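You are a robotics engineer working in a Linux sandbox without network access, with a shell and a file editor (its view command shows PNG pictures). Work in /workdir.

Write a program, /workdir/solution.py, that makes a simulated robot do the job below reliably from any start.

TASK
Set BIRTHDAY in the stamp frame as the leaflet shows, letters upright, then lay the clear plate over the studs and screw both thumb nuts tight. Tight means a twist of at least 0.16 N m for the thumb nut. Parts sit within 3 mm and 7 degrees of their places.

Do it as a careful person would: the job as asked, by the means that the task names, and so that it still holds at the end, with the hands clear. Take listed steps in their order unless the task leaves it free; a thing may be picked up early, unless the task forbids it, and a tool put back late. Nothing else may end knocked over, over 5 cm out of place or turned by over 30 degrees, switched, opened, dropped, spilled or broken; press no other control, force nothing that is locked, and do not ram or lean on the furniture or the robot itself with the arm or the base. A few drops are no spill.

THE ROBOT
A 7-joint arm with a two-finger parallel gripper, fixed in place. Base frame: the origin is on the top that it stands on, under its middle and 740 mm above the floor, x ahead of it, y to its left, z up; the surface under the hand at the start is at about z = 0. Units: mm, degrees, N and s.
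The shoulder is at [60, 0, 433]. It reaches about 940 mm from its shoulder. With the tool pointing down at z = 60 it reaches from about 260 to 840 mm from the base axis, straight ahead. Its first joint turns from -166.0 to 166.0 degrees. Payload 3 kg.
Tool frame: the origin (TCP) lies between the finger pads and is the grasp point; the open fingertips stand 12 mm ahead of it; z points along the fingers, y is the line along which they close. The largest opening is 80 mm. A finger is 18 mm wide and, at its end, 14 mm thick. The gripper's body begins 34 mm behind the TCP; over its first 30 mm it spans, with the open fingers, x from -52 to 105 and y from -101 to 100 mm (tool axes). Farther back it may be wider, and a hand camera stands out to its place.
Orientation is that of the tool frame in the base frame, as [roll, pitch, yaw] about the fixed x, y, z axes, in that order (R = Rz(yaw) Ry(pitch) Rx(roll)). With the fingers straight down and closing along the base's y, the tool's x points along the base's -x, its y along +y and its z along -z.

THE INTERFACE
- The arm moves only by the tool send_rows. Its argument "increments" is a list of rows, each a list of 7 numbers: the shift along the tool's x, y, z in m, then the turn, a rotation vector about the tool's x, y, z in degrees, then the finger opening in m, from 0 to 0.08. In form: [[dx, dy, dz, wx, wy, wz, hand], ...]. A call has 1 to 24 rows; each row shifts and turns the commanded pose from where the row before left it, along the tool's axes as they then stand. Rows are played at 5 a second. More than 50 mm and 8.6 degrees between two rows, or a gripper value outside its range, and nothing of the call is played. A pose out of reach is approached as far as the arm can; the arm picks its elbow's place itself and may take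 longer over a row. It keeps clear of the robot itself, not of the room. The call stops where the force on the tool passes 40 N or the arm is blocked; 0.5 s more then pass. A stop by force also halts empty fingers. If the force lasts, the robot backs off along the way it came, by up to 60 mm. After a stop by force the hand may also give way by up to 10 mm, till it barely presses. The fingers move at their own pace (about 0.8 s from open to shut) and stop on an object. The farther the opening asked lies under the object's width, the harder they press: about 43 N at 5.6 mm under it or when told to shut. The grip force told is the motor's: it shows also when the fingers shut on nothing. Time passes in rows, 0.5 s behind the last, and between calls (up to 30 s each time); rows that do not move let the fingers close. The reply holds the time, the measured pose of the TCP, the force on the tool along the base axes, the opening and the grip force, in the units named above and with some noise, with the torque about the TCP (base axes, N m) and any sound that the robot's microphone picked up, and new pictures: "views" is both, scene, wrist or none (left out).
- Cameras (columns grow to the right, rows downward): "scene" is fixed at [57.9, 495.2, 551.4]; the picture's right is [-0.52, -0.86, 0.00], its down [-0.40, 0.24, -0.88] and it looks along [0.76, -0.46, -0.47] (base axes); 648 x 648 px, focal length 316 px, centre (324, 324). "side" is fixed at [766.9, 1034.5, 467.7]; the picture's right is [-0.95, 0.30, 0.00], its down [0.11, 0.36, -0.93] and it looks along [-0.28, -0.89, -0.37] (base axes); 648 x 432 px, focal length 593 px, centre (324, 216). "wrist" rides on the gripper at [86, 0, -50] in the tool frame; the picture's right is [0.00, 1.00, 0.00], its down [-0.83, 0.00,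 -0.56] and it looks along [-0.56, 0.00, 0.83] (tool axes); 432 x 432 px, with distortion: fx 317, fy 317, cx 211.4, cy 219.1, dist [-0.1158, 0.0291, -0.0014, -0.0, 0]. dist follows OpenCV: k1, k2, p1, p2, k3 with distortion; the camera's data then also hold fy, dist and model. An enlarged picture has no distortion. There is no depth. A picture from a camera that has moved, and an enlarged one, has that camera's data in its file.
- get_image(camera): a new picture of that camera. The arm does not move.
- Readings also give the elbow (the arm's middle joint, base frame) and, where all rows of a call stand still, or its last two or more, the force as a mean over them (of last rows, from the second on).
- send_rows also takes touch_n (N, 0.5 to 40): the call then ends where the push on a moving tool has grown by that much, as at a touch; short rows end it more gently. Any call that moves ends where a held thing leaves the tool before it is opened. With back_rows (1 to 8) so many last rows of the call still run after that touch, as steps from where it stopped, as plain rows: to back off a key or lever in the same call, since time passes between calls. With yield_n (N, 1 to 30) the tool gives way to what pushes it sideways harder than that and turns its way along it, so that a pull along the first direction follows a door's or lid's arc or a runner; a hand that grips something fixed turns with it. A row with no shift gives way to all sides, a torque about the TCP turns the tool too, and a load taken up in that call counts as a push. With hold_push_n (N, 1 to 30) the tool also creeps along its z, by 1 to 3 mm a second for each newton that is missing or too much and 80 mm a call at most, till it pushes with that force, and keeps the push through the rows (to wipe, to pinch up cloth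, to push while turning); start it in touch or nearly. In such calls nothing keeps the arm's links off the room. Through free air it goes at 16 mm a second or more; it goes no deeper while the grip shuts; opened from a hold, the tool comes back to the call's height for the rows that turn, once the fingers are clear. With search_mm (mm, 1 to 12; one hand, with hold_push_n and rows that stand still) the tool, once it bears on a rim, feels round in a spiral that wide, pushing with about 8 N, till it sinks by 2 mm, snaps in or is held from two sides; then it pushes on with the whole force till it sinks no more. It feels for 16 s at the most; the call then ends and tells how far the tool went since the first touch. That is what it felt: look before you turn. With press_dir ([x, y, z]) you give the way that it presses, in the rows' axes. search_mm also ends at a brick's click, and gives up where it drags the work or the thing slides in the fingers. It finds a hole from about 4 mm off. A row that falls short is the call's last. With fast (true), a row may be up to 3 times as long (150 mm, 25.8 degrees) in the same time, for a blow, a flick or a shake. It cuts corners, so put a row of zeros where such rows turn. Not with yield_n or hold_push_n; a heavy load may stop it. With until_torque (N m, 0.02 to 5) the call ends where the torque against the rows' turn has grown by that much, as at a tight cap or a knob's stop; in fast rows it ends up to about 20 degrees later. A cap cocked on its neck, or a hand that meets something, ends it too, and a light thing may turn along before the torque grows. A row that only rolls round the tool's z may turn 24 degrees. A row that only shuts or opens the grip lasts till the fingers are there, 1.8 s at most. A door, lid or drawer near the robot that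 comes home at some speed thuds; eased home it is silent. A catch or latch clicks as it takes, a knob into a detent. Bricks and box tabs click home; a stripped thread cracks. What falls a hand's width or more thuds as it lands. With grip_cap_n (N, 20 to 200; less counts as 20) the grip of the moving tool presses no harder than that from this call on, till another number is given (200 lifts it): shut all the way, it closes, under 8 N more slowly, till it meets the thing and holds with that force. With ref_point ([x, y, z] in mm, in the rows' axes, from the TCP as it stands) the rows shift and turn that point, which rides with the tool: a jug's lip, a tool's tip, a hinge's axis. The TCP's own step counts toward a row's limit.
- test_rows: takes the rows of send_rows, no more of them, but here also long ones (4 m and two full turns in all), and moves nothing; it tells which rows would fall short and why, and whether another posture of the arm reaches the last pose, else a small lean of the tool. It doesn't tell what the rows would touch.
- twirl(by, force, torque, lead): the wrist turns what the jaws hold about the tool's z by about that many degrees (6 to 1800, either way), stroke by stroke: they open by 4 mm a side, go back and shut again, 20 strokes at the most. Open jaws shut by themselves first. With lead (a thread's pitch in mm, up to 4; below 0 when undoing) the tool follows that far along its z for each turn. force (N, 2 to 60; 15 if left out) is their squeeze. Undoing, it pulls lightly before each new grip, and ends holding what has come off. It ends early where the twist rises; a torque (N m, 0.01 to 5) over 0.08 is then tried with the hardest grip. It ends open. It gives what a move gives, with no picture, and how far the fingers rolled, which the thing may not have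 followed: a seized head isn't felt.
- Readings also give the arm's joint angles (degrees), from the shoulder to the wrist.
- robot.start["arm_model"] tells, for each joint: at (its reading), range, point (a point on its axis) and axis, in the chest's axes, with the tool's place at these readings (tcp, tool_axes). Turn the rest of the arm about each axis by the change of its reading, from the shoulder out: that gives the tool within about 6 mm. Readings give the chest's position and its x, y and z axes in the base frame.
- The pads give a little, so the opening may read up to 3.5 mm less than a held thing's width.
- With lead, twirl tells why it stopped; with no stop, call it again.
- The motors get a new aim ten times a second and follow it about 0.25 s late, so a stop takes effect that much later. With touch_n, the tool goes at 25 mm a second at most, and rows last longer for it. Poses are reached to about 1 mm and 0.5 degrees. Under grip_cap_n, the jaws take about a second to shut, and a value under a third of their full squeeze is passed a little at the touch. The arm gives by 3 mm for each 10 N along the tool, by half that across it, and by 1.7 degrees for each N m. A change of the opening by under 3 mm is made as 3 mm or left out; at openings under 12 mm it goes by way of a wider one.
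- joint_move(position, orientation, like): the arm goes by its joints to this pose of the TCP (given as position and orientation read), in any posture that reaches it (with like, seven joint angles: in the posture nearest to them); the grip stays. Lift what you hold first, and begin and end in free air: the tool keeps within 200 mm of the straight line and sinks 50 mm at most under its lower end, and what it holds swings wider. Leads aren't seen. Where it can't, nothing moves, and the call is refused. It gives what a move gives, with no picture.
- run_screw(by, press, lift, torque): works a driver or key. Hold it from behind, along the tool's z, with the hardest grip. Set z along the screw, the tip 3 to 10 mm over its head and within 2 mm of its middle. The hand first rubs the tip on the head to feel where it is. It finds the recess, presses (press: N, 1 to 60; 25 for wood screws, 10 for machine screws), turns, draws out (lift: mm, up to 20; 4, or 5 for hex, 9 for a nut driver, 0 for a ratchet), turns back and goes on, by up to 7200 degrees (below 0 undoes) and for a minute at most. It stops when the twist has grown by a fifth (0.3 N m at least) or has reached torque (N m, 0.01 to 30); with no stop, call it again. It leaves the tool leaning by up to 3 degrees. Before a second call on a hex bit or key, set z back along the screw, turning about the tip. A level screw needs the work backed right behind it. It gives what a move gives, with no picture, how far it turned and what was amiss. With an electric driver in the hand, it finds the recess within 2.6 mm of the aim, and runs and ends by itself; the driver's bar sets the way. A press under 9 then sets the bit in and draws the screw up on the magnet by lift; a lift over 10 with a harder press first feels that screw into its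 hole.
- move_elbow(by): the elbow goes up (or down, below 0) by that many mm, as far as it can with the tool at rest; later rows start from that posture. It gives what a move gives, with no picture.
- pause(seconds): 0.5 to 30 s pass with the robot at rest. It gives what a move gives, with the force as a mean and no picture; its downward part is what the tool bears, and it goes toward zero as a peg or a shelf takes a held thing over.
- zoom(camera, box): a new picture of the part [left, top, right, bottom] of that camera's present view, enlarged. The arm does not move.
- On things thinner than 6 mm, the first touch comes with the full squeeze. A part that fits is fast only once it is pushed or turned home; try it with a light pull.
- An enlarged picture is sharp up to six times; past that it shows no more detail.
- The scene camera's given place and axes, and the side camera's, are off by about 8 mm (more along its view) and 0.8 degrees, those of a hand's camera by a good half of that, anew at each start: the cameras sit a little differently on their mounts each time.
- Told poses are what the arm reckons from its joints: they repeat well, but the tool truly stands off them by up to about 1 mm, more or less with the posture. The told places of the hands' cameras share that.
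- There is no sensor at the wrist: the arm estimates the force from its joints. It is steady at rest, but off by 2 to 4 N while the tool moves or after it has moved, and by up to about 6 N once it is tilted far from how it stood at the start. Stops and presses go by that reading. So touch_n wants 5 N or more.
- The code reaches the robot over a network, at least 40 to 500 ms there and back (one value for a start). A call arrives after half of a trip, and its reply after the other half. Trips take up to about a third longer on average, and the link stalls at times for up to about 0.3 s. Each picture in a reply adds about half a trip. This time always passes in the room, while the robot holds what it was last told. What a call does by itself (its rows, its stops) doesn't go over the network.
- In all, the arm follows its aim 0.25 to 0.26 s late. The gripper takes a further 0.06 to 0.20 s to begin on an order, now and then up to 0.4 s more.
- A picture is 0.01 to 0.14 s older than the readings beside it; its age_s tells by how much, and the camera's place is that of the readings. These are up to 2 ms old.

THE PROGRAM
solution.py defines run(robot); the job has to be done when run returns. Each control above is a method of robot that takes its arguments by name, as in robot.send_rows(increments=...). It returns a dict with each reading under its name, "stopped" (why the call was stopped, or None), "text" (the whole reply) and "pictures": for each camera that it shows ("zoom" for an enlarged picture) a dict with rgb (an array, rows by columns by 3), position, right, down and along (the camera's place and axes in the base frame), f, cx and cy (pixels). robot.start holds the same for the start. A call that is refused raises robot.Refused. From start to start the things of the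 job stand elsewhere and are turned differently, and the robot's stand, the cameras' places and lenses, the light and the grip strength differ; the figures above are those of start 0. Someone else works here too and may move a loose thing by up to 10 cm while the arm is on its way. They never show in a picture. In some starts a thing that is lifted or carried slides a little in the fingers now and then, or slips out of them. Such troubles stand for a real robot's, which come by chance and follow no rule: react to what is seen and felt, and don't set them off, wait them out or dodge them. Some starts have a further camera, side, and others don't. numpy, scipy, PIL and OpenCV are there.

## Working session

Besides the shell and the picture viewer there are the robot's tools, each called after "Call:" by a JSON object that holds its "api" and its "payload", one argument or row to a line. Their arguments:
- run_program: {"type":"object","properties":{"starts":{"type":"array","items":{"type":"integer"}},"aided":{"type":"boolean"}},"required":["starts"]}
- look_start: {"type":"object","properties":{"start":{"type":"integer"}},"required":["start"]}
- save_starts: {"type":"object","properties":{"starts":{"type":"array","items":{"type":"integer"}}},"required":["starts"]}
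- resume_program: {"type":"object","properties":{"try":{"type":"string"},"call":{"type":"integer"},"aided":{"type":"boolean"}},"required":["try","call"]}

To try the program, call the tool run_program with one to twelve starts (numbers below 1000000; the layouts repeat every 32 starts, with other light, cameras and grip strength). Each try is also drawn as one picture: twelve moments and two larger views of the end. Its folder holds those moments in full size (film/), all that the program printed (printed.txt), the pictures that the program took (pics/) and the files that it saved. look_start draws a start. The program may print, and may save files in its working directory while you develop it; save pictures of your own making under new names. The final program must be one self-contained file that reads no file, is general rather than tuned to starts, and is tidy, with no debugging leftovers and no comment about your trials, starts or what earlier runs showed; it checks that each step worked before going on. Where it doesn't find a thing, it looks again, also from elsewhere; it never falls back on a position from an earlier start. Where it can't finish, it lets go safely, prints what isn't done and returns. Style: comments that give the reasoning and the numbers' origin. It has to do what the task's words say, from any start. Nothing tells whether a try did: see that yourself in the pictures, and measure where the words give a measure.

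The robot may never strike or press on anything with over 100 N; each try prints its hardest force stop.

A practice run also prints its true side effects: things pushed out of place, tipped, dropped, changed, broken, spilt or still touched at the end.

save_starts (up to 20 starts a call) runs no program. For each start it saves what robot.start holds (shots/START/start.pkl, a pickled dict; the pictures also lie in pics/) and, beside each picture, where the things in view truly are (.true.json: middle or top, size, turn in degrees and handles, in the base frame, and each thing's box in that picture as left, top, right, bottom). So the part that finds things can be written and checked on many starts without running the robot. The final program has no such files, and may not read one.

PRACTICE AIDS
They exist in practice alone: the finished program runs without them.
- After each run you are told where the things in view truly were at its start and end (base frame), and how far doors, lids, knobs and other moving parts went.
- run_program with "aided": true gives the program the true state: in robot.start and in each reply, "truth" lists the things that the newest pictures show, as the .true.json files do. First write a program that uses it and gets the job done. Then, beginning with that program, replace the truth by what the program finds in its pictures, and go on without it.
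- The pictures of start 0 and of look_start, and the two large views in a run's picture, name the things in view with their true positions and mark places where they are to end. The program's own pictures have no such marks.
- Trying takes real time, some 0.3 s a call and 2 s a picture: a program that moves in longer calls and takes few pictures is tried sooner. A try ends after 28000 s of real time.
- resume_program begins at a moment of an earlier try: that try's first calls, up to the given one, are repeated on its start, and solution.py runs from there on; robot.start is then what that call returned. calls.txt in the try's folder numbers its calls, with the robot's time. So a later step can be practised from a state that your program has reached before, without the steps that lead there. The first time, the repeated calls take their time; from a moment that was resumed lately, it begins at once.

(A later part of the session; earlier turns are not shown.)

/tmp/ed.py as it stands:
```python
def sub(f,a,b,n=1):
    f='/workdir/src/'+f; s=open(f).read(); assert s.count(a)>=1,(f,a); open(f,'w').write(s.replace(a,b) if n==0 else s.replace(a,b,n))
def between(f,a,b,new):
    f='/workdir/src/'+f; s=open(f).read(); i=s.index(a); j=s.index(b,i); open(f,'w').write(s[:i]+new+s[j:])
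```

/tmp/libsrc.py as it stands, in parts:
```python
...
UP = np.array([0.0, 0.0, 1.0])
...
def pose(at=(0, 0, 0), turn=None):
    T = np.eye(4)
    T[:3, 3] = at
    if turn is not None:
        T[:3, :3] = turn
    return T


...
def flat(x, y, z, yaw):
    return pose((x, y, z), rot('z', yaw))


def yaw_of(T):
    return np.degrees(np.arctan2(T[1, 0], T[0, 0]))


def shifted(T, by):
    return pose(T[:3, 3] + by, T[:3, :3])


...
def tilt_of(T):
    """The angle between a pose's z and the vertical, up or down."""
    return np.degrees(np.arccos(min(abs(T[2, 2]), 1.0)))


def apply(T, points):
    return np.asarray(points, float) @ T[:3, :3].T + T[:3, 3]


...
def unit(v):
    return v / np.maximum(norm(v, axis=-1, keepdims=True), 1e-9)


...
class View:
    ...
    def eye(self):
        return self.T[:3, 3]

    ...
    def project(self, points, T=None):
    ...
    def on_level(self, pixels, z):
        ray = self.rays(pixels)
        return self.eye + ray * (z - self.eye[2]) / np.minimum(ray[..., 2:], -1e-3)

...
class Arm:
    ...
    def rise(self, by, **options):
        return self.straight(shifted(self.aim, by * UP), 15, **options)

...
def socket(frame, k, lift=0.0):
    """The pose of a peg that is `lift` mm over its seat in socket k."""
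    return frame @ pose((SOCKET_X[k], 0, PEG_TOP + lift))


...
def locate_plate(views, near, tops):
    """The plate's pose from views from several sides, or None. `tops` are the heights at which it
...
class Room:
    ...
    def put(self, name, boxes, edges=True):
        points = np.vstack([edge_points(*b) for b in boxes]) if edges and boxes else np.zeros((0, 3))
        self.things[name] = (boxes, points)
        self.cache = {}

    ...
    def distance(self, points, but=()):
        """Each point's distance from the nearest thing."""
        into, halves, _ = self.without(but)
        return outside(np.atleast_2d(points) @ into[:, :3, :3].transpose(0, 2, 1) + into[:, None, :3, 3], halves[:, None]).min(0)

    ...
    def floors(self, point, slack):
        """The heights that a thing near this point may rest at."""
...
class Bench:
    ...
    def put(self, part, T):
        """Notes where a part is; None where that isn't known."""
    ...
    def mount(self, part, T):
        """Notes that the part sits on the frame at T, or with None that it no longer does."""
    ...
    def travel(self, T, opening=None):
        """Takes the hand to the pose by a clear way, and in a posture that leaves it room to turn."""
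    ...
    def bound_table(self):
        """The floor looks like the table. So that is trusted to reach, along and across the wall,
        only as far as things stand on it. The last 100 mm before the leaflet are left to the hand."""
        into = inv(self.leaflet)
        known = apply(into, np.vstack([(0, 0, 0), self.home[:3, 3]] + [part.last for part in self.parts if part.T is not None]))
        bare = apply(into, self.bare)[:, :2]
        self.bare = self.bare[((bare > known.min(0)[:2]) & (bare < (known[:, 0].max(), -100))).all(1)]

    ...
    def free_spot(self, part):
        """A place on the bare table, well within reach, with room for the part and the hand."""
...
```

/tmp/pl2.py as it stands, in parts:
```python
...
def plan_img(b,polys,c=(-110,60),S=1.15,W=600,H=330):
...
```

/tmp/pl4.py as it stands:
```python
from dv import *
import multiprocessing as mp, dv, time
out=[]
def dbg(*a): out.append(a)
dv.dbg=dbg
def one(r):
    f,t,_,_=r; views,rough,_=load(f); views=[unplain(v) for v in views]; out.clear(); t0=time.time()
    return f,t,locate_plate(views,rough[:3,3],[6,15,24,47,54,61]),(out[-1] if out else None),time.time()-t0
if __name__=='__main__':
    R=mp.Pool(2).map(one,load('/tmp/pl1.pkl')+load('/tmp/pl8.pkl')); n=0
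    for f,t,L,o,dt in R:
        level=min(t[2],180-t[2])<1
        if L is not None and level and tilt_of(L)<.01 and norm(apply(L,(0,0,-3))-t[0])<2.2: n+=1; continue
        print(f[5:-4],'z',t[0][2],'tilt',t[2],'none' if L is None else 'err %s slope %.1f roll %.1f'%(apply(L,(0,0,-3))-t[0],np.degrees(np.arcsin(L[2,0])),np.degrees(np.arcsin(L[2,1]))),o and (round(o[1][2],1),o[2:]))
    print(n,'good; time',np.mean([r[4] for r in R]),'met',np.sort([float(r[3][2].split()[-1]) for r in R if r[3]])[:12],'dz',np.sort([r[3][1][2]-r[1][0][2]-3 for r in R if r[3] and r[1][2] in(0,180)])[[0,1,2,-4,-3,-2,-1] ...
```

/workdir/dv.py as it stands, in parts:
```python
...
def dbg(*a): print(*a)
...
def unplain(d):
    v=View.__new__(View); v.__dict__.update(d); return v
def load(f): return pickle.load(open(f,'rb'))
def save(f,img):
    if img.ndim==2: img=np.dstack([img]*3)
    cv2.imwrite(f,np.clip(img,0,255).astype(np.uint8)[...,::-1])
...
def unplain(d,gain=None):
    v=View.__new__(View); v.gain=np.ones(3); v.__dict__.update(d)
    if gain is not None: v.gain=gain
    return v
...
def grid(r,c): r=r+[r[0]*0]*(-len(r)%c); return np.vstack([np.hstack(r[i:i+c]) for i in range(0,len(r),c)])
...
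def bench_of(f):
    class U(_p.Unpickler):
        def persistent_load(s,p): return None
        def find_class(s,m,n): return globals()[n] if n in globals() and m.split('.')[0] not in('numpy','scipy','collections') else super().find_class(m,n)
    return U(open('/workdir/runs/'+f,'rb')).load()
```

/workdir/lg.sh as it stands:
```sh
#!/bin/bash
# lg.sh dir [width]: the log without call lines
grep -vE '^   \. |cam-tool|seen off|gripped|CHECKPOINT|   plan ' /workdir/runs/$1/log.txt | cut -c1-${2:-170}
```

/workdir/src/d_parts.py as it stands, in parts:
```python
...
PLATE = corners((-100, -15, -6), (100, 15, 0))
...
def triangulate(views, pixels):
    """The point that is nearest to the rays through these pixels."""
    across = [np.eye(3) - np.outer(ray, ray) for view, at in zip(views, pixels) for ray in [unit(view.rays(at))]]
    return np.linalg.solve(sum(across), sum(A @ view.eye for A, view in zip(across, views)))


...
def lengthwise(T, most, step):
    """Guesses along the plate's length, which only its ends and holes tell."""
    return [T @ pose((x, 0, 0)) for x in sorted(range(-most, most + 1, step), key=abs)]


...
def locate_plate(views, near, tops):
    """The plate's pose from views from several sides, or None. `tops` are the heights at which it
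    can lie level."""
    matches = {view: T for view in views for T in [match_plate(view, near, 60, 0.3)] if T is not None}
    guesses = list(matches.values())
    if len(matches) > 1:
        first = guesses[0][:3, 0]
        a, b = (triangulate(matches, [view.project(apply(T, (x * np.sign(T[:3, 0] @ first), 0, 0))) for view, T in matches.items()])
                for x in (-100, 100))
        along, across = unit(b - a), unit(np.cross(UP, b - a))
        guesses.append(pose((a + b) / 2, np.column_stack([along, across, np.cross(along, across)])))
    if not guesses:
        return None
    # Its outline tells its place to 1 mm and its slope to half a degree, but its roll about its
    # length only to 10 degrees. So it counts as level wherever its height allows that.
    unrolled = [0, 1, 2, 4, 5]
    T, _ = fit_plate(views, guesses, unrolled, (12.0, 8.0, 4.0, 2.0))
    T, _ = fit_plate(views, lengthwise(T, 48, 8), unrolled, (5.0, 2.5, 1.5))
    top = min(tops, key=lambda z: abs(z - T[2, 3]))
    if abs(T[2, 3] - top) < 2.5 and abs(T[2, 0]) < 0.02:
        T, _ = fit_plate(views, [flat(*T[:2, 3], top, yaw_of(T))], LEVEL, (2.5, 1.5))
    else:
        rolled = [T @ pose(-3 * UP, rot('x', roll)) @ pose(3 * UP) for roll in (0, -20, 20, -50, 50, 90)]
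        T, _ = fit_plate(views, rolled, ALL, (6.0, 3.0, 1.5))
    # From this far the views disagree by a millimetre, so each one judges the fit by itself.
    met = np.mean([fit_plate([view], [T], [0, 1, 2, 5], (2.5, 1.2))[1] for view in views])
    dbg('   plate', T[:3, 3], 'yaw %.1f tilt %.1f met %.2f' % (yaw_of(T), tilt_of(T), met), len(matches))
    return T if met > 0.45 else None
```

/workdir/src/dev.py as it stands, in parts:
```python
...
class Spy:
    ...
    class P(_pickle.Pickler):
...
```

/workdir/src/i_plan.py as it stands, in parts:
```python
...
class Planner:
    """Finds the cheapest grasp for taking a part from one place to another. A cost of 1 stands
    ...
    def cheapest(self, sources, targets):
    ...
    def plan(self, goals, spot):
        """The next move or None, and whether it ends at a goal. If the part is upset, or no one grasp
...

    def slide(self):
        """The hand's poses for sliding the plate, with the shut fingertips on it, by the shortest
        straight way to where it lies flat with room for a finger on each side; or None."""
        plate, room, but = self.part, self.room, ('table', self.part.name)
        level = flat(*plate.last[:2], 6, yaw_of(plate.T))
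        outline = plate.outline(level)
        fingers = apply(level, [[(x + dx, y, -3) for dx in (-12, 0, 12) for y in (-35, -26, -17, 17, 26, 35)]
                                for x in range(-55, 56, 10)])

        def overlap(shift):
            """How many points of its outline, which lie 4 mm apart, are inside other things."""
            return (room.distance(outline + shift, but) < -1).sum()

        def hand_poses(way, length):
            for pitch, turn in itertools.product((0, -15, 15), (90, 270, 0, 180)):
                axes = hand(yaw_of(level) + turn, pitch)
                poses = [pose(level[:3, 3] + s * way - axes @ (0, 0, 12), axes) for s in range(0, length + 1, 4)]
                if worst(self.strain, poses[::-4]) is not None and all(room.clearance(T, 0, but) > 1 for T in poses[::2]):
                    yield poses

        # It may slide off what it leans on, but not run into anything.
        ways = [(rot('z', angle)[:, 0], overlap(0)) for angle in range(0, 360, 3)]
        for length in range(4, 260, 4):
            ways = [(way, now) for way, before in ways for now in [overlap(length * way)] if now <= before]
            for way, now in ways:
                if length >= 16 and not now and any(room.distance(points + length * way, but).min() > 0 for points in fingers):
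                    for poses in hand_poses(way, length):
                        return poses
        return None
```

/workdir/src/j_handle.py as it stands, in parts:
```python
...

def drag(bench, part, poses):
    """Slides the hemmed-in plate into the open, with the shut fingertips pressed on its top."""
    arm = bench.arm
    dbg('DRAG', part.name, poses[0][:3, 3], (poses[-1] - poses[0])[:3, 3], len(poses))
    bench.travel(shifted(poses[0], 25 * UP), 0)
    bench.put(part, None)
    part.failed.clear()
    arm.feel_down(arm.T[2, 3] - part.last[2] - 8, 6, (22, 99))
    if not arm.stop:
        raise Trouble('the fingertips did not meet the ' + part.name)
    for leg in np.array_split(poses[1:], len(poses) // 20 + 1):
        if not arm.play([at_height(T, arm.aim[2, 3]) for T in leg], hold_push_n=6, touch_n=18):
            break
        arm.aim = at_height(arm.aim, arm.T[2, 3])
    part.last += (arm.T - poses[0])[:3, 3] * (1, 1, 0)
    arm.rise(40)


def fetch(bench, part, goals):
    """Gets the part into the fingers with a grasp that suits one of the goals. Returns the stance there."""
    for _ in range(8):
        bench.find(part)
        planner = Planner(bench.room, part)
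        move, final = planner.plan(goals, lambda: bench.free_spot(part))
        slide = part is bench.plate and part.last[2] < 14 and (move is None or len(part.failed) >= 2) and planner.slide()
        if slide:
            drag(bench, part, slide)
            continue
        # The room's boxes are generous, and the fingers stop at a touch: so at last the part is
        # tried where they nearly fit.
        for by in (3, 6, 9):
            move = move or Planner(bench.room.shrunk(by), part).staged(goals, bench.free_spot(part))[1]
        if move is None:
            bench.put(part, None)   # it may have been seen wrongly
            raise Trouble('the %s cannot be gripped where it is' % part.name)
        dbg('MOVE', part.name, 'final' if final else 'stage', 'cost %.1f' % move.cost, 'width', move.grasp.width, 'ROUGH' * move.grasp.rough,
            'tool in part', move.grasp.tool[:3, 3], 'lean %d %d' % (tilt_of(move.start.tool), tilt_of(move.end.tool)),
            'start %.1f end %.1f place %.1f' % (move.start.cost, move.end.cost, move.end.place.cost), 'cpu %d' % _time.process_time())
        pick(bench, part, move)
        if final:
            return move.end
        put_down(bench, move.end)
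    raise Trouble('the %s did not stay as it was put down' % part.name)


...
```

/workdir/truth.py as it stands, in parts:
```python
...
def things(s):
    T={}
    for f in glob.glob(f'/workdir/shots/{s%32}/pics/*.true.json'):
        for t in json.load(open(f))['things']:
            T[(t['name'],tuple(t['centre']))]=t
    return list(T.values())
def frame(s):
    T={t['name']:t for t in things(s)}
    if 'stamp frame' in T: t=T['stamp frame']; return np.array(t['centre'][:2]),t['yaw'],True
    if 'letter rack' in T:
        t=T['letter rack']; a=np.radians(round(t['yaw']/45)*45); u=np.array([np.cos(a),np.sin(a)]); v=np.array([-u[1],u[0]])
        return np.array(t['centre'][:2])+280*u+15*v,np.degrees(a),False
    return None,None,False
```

```bash
cd /workdir && export PYTHONPATH=/workdir:/tmp:$PYTHONPATH && cat > /tmp/e1.py <<'E'
from ed import *
between('d_parts.py','    guesses = list(matches.values())\n','    # Its outline tells its place','''    if not matches:
        return None
    guesses = [shifted(T, view.on_level(view.project(T[:3, 3]), top) - T[:3, 3]) for view, T in matches.items() for top in (6, 26, 47)]
    if len(matches) > 1:
        first = guesses[0][:3, 0]
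        a, b = (triangulate(matches, [view.project(apply(T, (x * np.sign(T[:3, 0] @ first), 0, 0))) for view, T in matches.items()])
                for x in (-100, 100))
        along, across = unit(b - a), unit(np.cross(UP, b - a))
        guesses.append(pose((a + b) / 2, np.column_stack([along, across, np.cross(along, across)])))
''')
sub('d_parts.py','lengthwise(T, 48, 8), unrolled','lengthwise(T, 72, 8), unrolled')
sub('d_parts.py','return T if met > 0.45 else None','return T if met > 0.55 and apply(T, PLATE)[:, 2].min() > -5 else None')
E
python /tmp/e1.py; sed -n '/^def locate_plate/,$p' src/d_parts.py; sed -i "s#\[6,15,24,47,54,61\]#[6,24,47,54,61]+[15]*(11<t[0][2]<13)#" /tmp/pl4.py; (time python /tmp/pl4.py) 2>&1 | tail -40
```

```text
def locate_plate(views, near, tops):
    """The plate's pose from views from several sides, or None. `tops` are the heights at which it
    can lie level."""
    matches = {view: T for view in views for T in [match_plate(view, near, 60, 0.3)] if T is not None}
    if not matches:
        return None
    guesses = [shifted(T, view.on_level(view.project(T[:3, 3]), top) - T[:3, 3]) for view, T in matches.items() for top in (6, 26, 47)]
    if len(matches) > 1:
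        first = guesses[0][:3, 0]
        a, b = (triangulate(matches, [view.project(apply(T, (x * np.sign(T[:3, 0] @ first), 0, 0))) for view, T in matches.items()])
                for x in (-100, 100))
        along, across = unit(b - a), unit(np.cross(UP, b - a))
        guesses.append(pose((a + b) / 2, np.column_stack([along, across, np.cross(along, across)])))
    # Its outline tells its place to 1 mm and its slope to half a degree, but its roll about its
    # length only to 10 degrees. So it counts as level wherever its height allows that.
    unrolled = [0, 1, 2, 4, 5]
    T, _ = fit_plate(views, guesses, unrolled, (12.0, 8.0, 4.0, 2.0))
    T, _ = fit_plate(views, lengthwise(T, 72, 8), unrolled, (5.0, 2.5, 1.5))
    top = min(tops, key=lambda z: abs(z - T[2, 3]))
    if abs(T[2, 3] - top) < 2.5 and abs(T[2, 0]) < 0.02:
        T, _ = fit_plate(views, [flat(*T[:2, 3], top, yaw_of(T))], LEVEL, (2.5, 1.5))
    else:
        rolled = [T @ pose(-3 * UP, rot('x', roll)) @ pose(3 * UP) for roll in (0, -20, 20, -50, 50, 90)]
        T, _ = fit_plate(views, rolled, ALL, (6.0, 3.0, 1.5))
    # From this far the views disagree by a millimetre, so each one judges the fit by itself.
    met = np.mean([fit_plate([view], [T], [0, 1, 2, 5], (2.5, 1.2))[1] for view in views])
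    dbg('   plate', T[:3, 3], 'yaw %.1f tilt %.1f met %.2f' % (yaw_of(T), tilt_of(T), met), len(matches))
    return T if met > 0.55 and apply(T, PLATE)[:, 2].min() > -5 else None
multiprocessing.pool.RemoteTraceback: 
"""
Traceback (most recent call last):
  File "/tmp/pl4.py", line 8, in one
    return f,t,locate_plate(views,rough[:3,3],[6,24,47,54,61]+[15]*(11<t[0][2]<13)),(out[-1] if out else None),time.time()-t0
                                                              ~~~~^^~~~~~~~~~~~~~~
TypeError: can't multiply sequence by non-int of type 'numpy.bool'
"""

The above exception was the direct cause of the following exception:

Traceback (most recent call last):
  File "/tmp/pl4.py", line 10, in <module>
    R=mp.Pool(2).map(one,load('/tmp/pl1.pkl')+load('/tmp/pl8.pkl')); n=0
TypeError: can't multiply sequence by non-int of type 'numpy.bool'

real	0m0.661s
user	0m0.796s
sys	0m0.048s
```

```bash
cd /workdir && export PYTHONPATH=/workdir:/tmp:$PYTHONPATH && sed -i "s#\[15\]\*(11#[15]*int(11#" /tmp/pl4.py; (time python /tmp/pl4.py) 2>&1 | tail -40
```

```text
036_start1/plate1871 z 8.0 tilt 21.0 err [1.   1.25 0.19] slope 0.1 roll -22.0 (np.float64(11.0), ('yaw 44.8 tilt 22.0 met 0.90', 3))
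036_start1/plate1895 z 7.0 tilt 18.0 err [0.21 0.77 1.18] slope 0.1 roll -19.5 (np.float64(11.0), ('yaw 45.1 tilt 19.5 met 0.92', 3))
036_start16/plate1100 z 29.0 tilt 5.0 err [0.25 0.39 0.67] slope -4.5 roll -1.4 (np.float64(32.7), ('yaw 43.7 tilt 4.7 met 0.90', 3))
036_start16/plate1459 z 6.0 tilt 168.0 err [1.17 0.35 1.37] slope -0.2 roll 13.7 (np.float64(10.3), ('yaw 45.6 tilt 13.7 met 0.93', 3))
036_start21/plate281 z 6.0 tilt 8.0 err [-0.94  1.4   0.83] slope -0.7 roll 8.1 (np.float64(9.8), ('yaw 36.3 tilt 8.1 met 0.88', 3))
036_start30/plate349 z 22.0 tilt 11.0 err [ 0.27 -0.58  0.72] slope -10.9 roll 1.0 (np.float64(25.7), ('yaw 89.4 tilt 10.9 met 0.89', 3))
036_start30/plate491 z 6.0 tilt 13.0 err [-0.33 -0.17  1.61] slope -0.4 roll 15.0 (np.float64(10.5), ('yaw 89.2 tilt 15.0 met 0.88', 3))
036_start4/plate690 z 15.0 tilt 90.0 err [ 5.87 -6.53 15.27] slope -0.6 roll -26.0 (np.float64(33.0), ('yaw 47.0 tilt 26.0 met 0.64', 3))
038_start44/plate419 z 20.0 tilt 3.0 err [0.38 0.33 1.05] slope 3.1 roll -5.5 (np.float64(24.0), ('yaw 125.5 tilt 6.3 met 0.84', 3))
038_start53/plate623 z 41.0 tilt 50.0 err [ 49.17  54.99 -12.47] slope 0.2 roll -5.4 (np.float64(31.5), ('yaw 44.9 tilt 5.4 met 0.57', 3))
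038_start53/plate638 z 41.0 tilt 50.0 err [ 31.56  37.4  -12.42] slope 0.0 roll -4.7 (np.float64(31.6), ('yaw 44.8 tilt 4.7 met 0.59', 3))
038_start53/plate653 z 41.0 tilt 50.0 err [32.58 36.58 -8.69] slope -0.1 roll 18.6 (np.float64(35.1), ('yaw 44.8 tilt 18.6 met 0.56', 3))
038_start60/plate362 z 15.0 tilt 10.0 err [-1.12  0.38  1.02] slope 5.9 roll -11.0 (np.float64(18.9), ('yaw 144.8 tilt 12.6 met 0.93', 3))
90 good; time 2.4460466857095366 met [0.56 0.57 0.59 0.64 0.68 0.69 0.69 0.71 0.72 0.72 0.74 0.74] dz [0. 0. 0. 0. 0. 0. 0.]

real	2m8.085s
user	4m10.003s
sys	0m0.168s
```

```bash
cd /workdir && export PYTHONPATH=/workdir:/tmp:$PYTHONPATH && sed -i 's/return T if met > 0.55 and apply/return T if met > 0.62 and apply/' src/d_parts.py; cat /tmp/pl2.py /tmp/pl6.py; ./lg.sh 038_start43 170 | tail -50 | head -30; ls runs/038_start43/*.pkl | tr '\n' ' '
```

```text
from dv import *
R={f[14:-4]:(t,L) for f,t,L,T in load('/tmp/pl1.pkl')}
def plan_img(b,polys,c=(-110,60),S=1.15,W=600,H=330):
    im=np.full((H,W,3),255,np.uint8); F=inv(at_height(b.home,0))
    def px(p): q=apply(F,p)[:,:2]; return np.int32(((q-c)*(S,-S)+(W/2,H/2))*8)
    for n,(boxes,_) in b.room.things.items():
        if n in('table','wall','plate'): continue
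        for T,h in boxes:
            P=apply(T,corners(-h,h))
            if n=='leaflets': continue
            cv2.polylines(im,[cv2.convexHull(px(P))],True,(0,0,0),1,cv2.LINE_AA,3)
    for P,col in polys: cv2.polylines(im,[cv2.convexHull(px(P))],True,col,1,cv2.LINE_AA,3)
    return im
if __name__=='__main__':
    ims=[]
    for k in '28/plate606 30/plate491 16/plate1459 21/plate1304 0/plate1377 26/plate2842 1/plate1871 1/plate1937 12/plate1193 25/plate298 11/plate725 21/plate301'.split():
        s=k.split('/')[0]; ck=sorted(glob.glob('runs/036_start%s/ck*.pkl'%s),key=lambda f:int(f.split('ck')[1][:-4]))[-1]
        b=bench_of(ck[5:]); im=plan_img(b,[(apply(R[k][1],PLATE),(255,0,0))]); cv2.putText(im,k,(5,15),0,0.5,(0,0,255)); ims.append(im)
    save('pics/pl2.png',grid(ims,3))
from dv import *
import sys,time; sys.path.insert(0,'/tmp')
from pl2 import plan_img,R
ims=[]
for k in R:
    s=k.split('/')[0]
    f=glob.glob('runs/036_start%s.pkl'%k)[0]
    t,L=R[k]
    if L is None or L[2,3]>20: continue
    ck=sorted(glob.glob('runs/036_start%s/ck*.pkl'%s),key=lambda f:int(f.split('ck')[1][:-4]))[0]
    b=bench_of(ck[5:])
    views,rough,_=load(f); views=[unplain(v) for v in views]
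    T=locate_plate(views,rough[:3,3],[24]+[z+6 for z in b.room.floors(rough[:3,3],0)])
    if T is None: continue
    W_,h_=b.room.things['wall'][0][0]; b.leaflet=W_@pose(-np.array([0,(193+900)/2,1000])); b.bound_table()
    for kk,p in enumerate(b.pegs): b.mount(p,socket(b.frame.T,kk))
    b.put(b.plate,T); P=Planner(b.room,b.plate); t0=time.time()
    goals = [Place(0, b.frame.T @ flat(0, 0, PLATE_TOP, turn)) for turn in (0,180)]
    move,final=P.plan(goals,lambda:b.free_spot(b.plate)); t1=time.time()
    if move: print(k,'move %.1f'%move.cost,final,'%.1f s'%(t1-t0)); continue
    sl=P.slide(); print(k,'z %.1f tilt %d'%(b.plate.last[2],tilt_of(T)),'slide',sl and len(sl),'%.1f s'%(time.time()-t1))
    polys=[(apply(T,PLATE),(255,0,0))]
    if sl: polys.append((apply(T,PLATE)+(sl[-1]-sl[0])[:3,3],(0,160,0)))
    im=plan_img(b,polys); cv2.putText(im,k,(5,15),0,0.5,(0,0,255)); ims.append(im)
save('pics/pl2.png',grid(ims[:15],3))
   feel (0, 0) before [0.02 0.08 0.9 ] after [ 0.42 -0.02] depth 20.4 [-1.3, -1.1, 0.7]
   height [ 0.03  0.39 -0.12] free [-0.13  0.4   0.06]
   height [ 0.01 -0.14 -0.39] free [-0.84 -0.22  1.29]
   height [ 0.02 -0.32 -0.01] free [ 0.08 -0.31 -0.09]
   height [ 0.03 -0.52 -0.28] free [-0.73 -0.57  0.76]
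   height [ 0.03 -0.49  0.23] free [-0.7  -0.53  1.09]
   height [ 0.03 -0.6   0.11] free [-0.85 -0.64  1.02]
   height [ 0.02 -0.49 -0.03] free [-1.69 -0.56  1.56]
   height [-0.    0.05 -0.01] free [-1.01  0.01  0.84]
   height [ 0.   -0.04  0.18] free [ 0.8  -0.01 -0.43]
MOVE plate final cost 0.0 width 30  tool in part [-35.   0.   3.] lean 0 0 start 0.0 end 0.0 place 0.0 cpu 46
   plate as known [ 0.34 -0.18  0.  ] met 0.96
FORCED DROP plate [643.3 105.3  84.6] 6 11
TROUBLE forced drop
   plate [601.64 170.8    6.  ] yaw 3.8 tilt 0.0 met 0.84 3
found plate [601.64 170.8    6.  ] 3.7703967419332196 0.0
MOVE plate stage cost 5.0 width 30  tool in part [-85.   0.   7.] lean 0 0 start 2.5 end 0.5 place 0.0 cpu 85
   plate as known [ 0.63 -0.51  0.  ] met 0.90
TROUBLE the fingers met something 8 mm short of the plate
   plate [601.51 170.97   6.  ] yaw 3.8 tilt 0.0 met 0.84 3
found plate [601.51 170.97   6.  ] 3.7666201409826687 0.0
MOVE plate stage cost 7.1 width 30  tool in part [-85.   0.   7.] lean 0 0 start 4.6 end 0.5 place 0.0 cpu 125
   plate as known [ 0.76 -0.55  0.  ] met 0.88
TROUBLE the fingers met something 8 mm short of the plate
   plate [601.71 170.78   6.  ] yaw 3.7 tilt 0.0 met 0.83 3
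found plate [601.71 170.78   6.  ] 3.7428636732187646 0.0
MOVE plate stage cost 8.8 width 30  tool in part [85.  0.  7.] lean 0 0 start 4.5 end 0.5 place 0.0 cpu 164
   plate as known [-0.29 -0.94  0.  ] met 1.00
TROUBLE the fingers met something 8 mm short of the plate
   plate [601.64 170.76   6.  ] yaw 3.8 tilt 0.0 met 0.84 3
runs/038_start43/ck104.pkl runs/038_start43/ck332.pkl runs/038_start43/fallen104.pkl runs/038_start43/held116.pkl runs/038_start43/held153.pkl runs/038_start43/held176.pkl runs/038_start43/held199.pkl runs/038_start43/held222.pkl runs/038_start43/held244.pkl runs/038_start43/held265.pkl runs/038_start43/held288.pkl runs/038_start43/held309.pkl runs/038_start43/plate360.pkl runs/038_start43/plate383.pkl runs/038_start43/plate404.pkl runs/038_start43/plate429.pkl runs/038_start43/plate450.pkl runs/038_start43/plate475.pkl runs/038_start43/plate496.pkl runs/038_start43/plate90.pkl 
```

```bash
cd /workdir && export PYTHONPATH=/workdir:/tmp:$PYTHONPATH && cat > /tmp/e1.py <<'E'
from ed import *
sub('i_plan.py','''    def slide(self):
        """The hand's poses for sliding the plate, with the shut fingertips on it, by the shortest
        straight way to where it lies flat with room for a finger on each side; or None."""
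        plate, room, but = self.part, self.room, ('table', self.part.name)
        level = flat(*plate.last[:2], 6, yaw_of(plate.T))
        outline = plate.outline(level)
''','''    def slide(self, spare, loose):
        """The hand's poses for sliding the plate, with the shut fingertips on it, by the shortest
        straight way to where it lies flat with room for a finger and `spare` mm on each side; or
        None. It may push the `loose` things along."""
        plate, room, but = self.part, self.room, ('table', self.part.name, *loose)
        level = flat(*plate.last[:2], 6, yaw_of(plate.T))
        # It pivots under the fingertips where an end rubs on something, so its ends count as narrower.
        outline = plate.outline(np.eye(4))
        outline[:, 1] *= 1 - abs(outline[:, 0]) / 200
        outline = apply(level, outline)
''')
sub('i_plan.py','room.distance(points + length * way, but).min() > 0','room.distance(points + length * way, but).min() > spare')
sub('j_handle.py','''        move, final = planner.plan(goals, lambda: bench.free_spot(part))
        slide = part is bench.plate and part.last[2] < 14 and (move is None or len(part.failed) >= 2) and planner.slide()
        if slide:
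            drag(bench, part, slide)
            continue
''','''        if part is bench.plate and drag_free(bench, planner):
            continue
        move, final = planner.plan(goals, lambda: bench.free_spot(part))
''')
between('j_handle.py','def drag(bench, part, poses):','    bench.travel(shifted(poses[0], 25','''def drag_free(bench, planner):
    """If the plate is hemmed in on the table, slides it into the open with the shut fingertips
    pressed on its top. Returns whether it did."""
    arm, part = bench.arm, bench.plate
    if part.last[2] > 14:
        return False
    move = planner.cheapest(planner.here, planner.here)
    if move and move.start.cost < 2 and len(part.failed) < 2:
        return False
    nuts = [nut.name for nut in bench.nuts]
    poses = planner.slide(6, []) or planner.slide(6, nuts) or planner.slide(0, nuts)
    if not poses:
        return False
    dbg('DRAG', part.name, poses[0][:3, 3], (poses[-1] - poses[0])[:3, 3], len(poses))
''')
sub('j_handle.py','''    part.last += (arm.T - poses[0])[:3, 3] * (1, 1, 0)
    arm.rise(40)
''','''    part.last += (arm.T - poses[0])[:3, 3] * (1, 1, 0)
    arm.rise(40)
    return True
''')
E
python /tmp/e1.py; sed -n '/^def drag_free/,/^def recover/p' src/j_handle.py
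cat > /tmp/pl6.py <<'E'
from dv import *
import sys,time,dv,multiprocessing as mp; sys.path.insert(0,'/tmp')
from pl2 import plan_img
dv.dbg=lambda *a:None
def one(r):
    f,t,_,_=r; d=f.rsplit('/',1)[0]; k=f[5:-4]
    if t[0][2]>14: return
    ck=sorted(glob.glob(d+'/ck*.pkl'),key=lambda f:int(f.split('ck')[1][:-4]))[0]
    b=bench_of(ck[5:])
    views,rough,_=load(f); views=[unplain(v) for v in views]
    T=locate_plate(views,rough[:3,3],[24]+[z+6 for z in b.room.floors(rough[:3,3],0)])
    if T is None: return
    W_,h_=b.room.things['wall'][0][0]; b.leaflet=W_@pose(-np.array([0,(193+900)/2,1000])); b.bound_table()
    for kk,p in enumerate(b.pegs): b.mount(p,socket(b.frame.T,kk))
    b.put(b.plate,T); P=Planner(b.room,b.plate); t0=time.time()
    move=P.cheapest(P.here,P.here); t1=time.time()
    if move and move.start.cost<2: print(k,'move %.1f'%move.start.cost,'%.1f s'%(t1-t0)); return
    nuts=[n.name for n in b.nuts]
    for i,a in enumerate(((6,[]),(6,nuts),(0,nuts))):
        sl=P.slide(*a)
        if sl: break
    print(k,'move',move and round(move.start.cost,1),'z %.1f tilt %d'%(b.plate.last[2],tilt_of(T)),'slide',i,sl and len(sl),'%.1f s %.1f s'%(t1-t0,time.time()-t1))
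    polys=[(apply(T,PLATE),(255,0,0))]
    if sl: polys.append((apply(T,PLATE)+(sl[-1]-sl[0])[:3,3],(0,160,0)))
    im=plan_img(b,polys,S=0.85,W=440,H=260); cv2.putText(im,k,(5,15),0,0.5,(0,0,255)); return im
if __name__=='__main__':
    ims=[i for i in mp.Pool(2).map(one,load('/tmp/pl1.pkl')+load('/tmp/pl8.pkl'),1) if i is not None]
    save('pics/pl2.png',grid(ims[:24],4))
E
time python /tmp/pl6.py
```

```text
def drag_free(bench, planner):
    """If the plate is hemmed in on the table, slides it into the open with the shut fingertips
    pressed on its top. Returns whether it did."""
    arm, part = bench.arm, bench.plate
    if part.last[2] > 14:
        return False
    move = planner.cheapest(planner.here, planner.here)
    if move and move.start.cost < 2 and len(part.failed) < 2:
        return False
    nuts = [nut.name for nut in bench.nuts]
    poses = planner.slide(6, []) or planner.slide(6, nuts) or planner.slide(0, nuts)
    if not poses:
        return False
    dbg('DRAG', part.name, poses[0][:3, 3], (poses[-1] - poses[0])[:3, 3], len(poses))
    bench.travel(shifted(poses[0], 25 * UP), 0)
    bench.put(part, None)
    part.failed.clear()
    arm.feel_down(arm.T[2, 3] - part.last[2] - 8, 6, (22, 99))
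    if not arm.stop:
        raise Trouble('the fingertips did not meet the ' + part.name)
    for leg in np.array_split(poses[1:], len(poses) // 20 + 1):
        if not arm.play([at_height(T, arm.aim[2, 3]) for T in leg], hold_push_n=6, touch_n=18):
            break
        arm.aim = at_height(arm.aim, arm.T[2, 3])
    part.last += (arm.T - poses[0])[:3, 3] * (1, 1, 0)
    arm.rise(40)
    return True


def fetch(bench, part, goals):
    """Gets the part into the fingers with a grasp that suits one of the goals. Returns the stance there."""
    for _ in range(8):
        bench.find(part)
        planner = Planner(bench.room, part)
        if part is bench.plate and drag_free(bench, planner):
            continue
        move, final = planner.plan(goals, lambda: bench.free_spot(part))
        # The room's boxes are generous, and the fingers stop at a touch: so at last the part is
        # tried where they nearly fit.
        for by in (3, 6, 9):
            move = move or Planner(bench.room.shrunk(by), part).staged(goals, bench.free_spot(part))[1]
        if move is None:
            bench.put(part, None)   # it may have been seen wrongly
            raise Trouble('the %s cannot be gripped where it is' % part.name)
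        dbg('MOVE', part.name, 'final' if final else 'stage', 'cost %.1f' % move.cost, 'width', move.grasp.width, 'ROUGH' * move.grasp.rough,
            'tool in part', move.grasp.tool[:3, 3], 'lean %d %d' % (tilt_of(move.start.tool), tilt_of(move.end.tool)),
            'start %.1f end %.1f place %.1f' % (move.start.cost, move.end.cost, move.end.place.cost), 'cpu %d' % _time.process_time())
        pick(bench, part, move)
        if final:
            return move.end
        put_down(bench, move.end)
    raise Trouble('the %s did not stay as it was put down' % part.name)


def recover(bench):
036_start0/plate1050 move 0.5 1.5 s
036_start0/plate1377 move None z 3.0 tilt 0 slide 0 40 5.0 s 0.9 s
036_start1/plate1895 move None z 8.2 tilt 19 slide 0 16 3.1 s 1.3 s
036_start1/plate1937 move None z 3.0 tilt 0 slide 0 10 3.8 s 1.0 s
036_start11/plate587 move 0.5 1.3 s
036_start11/plate746 move None z 3.0 tilt 0 slide 0 5 7.3 s 0.4 s
036_start12/plate1193 move None z 3.0 tilt 0 slide 1 8 4.3 s 1.4 s
036_start12/plate1232 move 1.4 5.6 s
036_start16/plate337 move 0.5 1.4 s
036_start16/plate433 move 0.5 1.4 s
036_start16/plate647 move 0.5 1.4 s
036_start16/plate865 move 0.5 0.8 s
036_start16/plate1133 move 0.5 1.6 s
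036_start16/plate1335 move 0.5 1.4 s
036_start21/plate281 move None z 6.8 tilt 8 slide 0 12 6.5 s 1.2 s
036_start21/plate403 move 0.5 1.7 s
036_start21/plate459 move 2.0 4.7 s
036_start21/plate649 move 0.5 1.2 s
036_start21/plate823 move 1.1 3.2 s
036_start21/plate931 move 0.5 1.6 s
036_start21/plate982 move 1.3 3.8 s
036_start21/plate1213 move 0.5 1.0 s
036_start21/plate1304 move 0.5 1.5 s
036_start25/plate317 move 0.5 2.8 s
036_start25/plate593 move 0.5 1.7 s
036_start26/plate2842 move None z 3.0 tilt 0 slide 0 22 4.6 s 1.6 s
036_start28/plate606 move None z 3.0 tilt 0 slide 2 15 7.4 s 6.0 s
036_start31/plate339 move 0.5 1.8 s
036_start31/plate435 move 0.5 1.5 s
036_start4/plate603 move 0.5 1.3 s
038_start32/plate654 move None z 3.0 tilt 0 slide 0 30 5.3 s 1.4 s
038_start44/plate447 move 0.5 1.5 s
038_start52/plate431 move None z 3.0 tilt 0 slide 0 23 4.5 s 1.7 s
038_start60/plate393 move 0.5 1.6 s
036_start0/plate1146 move 0.5 1.5 s
036_start0/plate1256 move 0.5 1.4 s
036_start1/plate1761 move 0.5 1.4 s
036_start1/plate1871 move None z 8.2 tilt 21 slide 0 61 3.4 s 2.1 s
036_start11/plate376 move 0.5 1.2 s
036_start11/plate480 move 0.5 1.1 s
036_start11/plate725 move None z 3.0 tilt 0 slide 0 53 6.9 s 1.7 s
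036_start11/plate882 move None z 3.0 tilt 0 slide 1 16 8.7 s 2.0 s
036_start12/plate1539 move None z 3.0 tilt 0 slide 0 5 7.1 s 0.6 s
036_start16/plate532 move 0.5 1.3 s
036_start16/plate754 move 0.5 1.2 s
036_start16/plate972 move 0.6 1.0 s
036_start16/plate1230 move 0.5 1.6 s
036_start16/plate1459 move None z 7.4 tilt 13 slide 0 39 5.2 s 1.9 s
036_start21/plate301 move 1.2 3.5 s
036_start21/plate436 move 1.3 4.6 s
036_start21/plate561 move 0.5 2.8 s
036_start21/plate766 move None z 3.0 tilt 0 slide 0 9 4.7 s 1.5 s
036_start21/plate962 move None z 3.0 tilt 0 slide 0 7 4.0 s 0.8 s
036_start21/plate1087 move 0.5 2.0 s
036_start25/plate298 move None z 3.0 tilt 0 slide 0 16 4.1 s 1.7 s
036_start25/plate415 move 0.5 1.7 s
036_start25/plate1491 move 0.5 1.6 s
036_start26/plate2929 move 1.1 4.8 s
036_start30/plate379 move 0.5 1.7 s
036_start30/plate432 move 0.8 3.9 s
036_start30/plate491 move None z 7.6 tilt 14 slide 0 33 5.3 s 1.9 s
036_start31/plate531 move 0.5 1.5 s
036_start4/plate663 move 0.5 1.3 s
038_start32/plate675 move 1.0 2.7 s
038_start43/plate360 move None z 3.0 tilt 0 slide 1 30 9.4 s 2.5 s
038_start52/plate467 move None z 3.0 tilt 0 slide 0 11 4.2 s 1.2 s
real	3m24.911s
user	6m39.550s
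sys	0m0.333s
```

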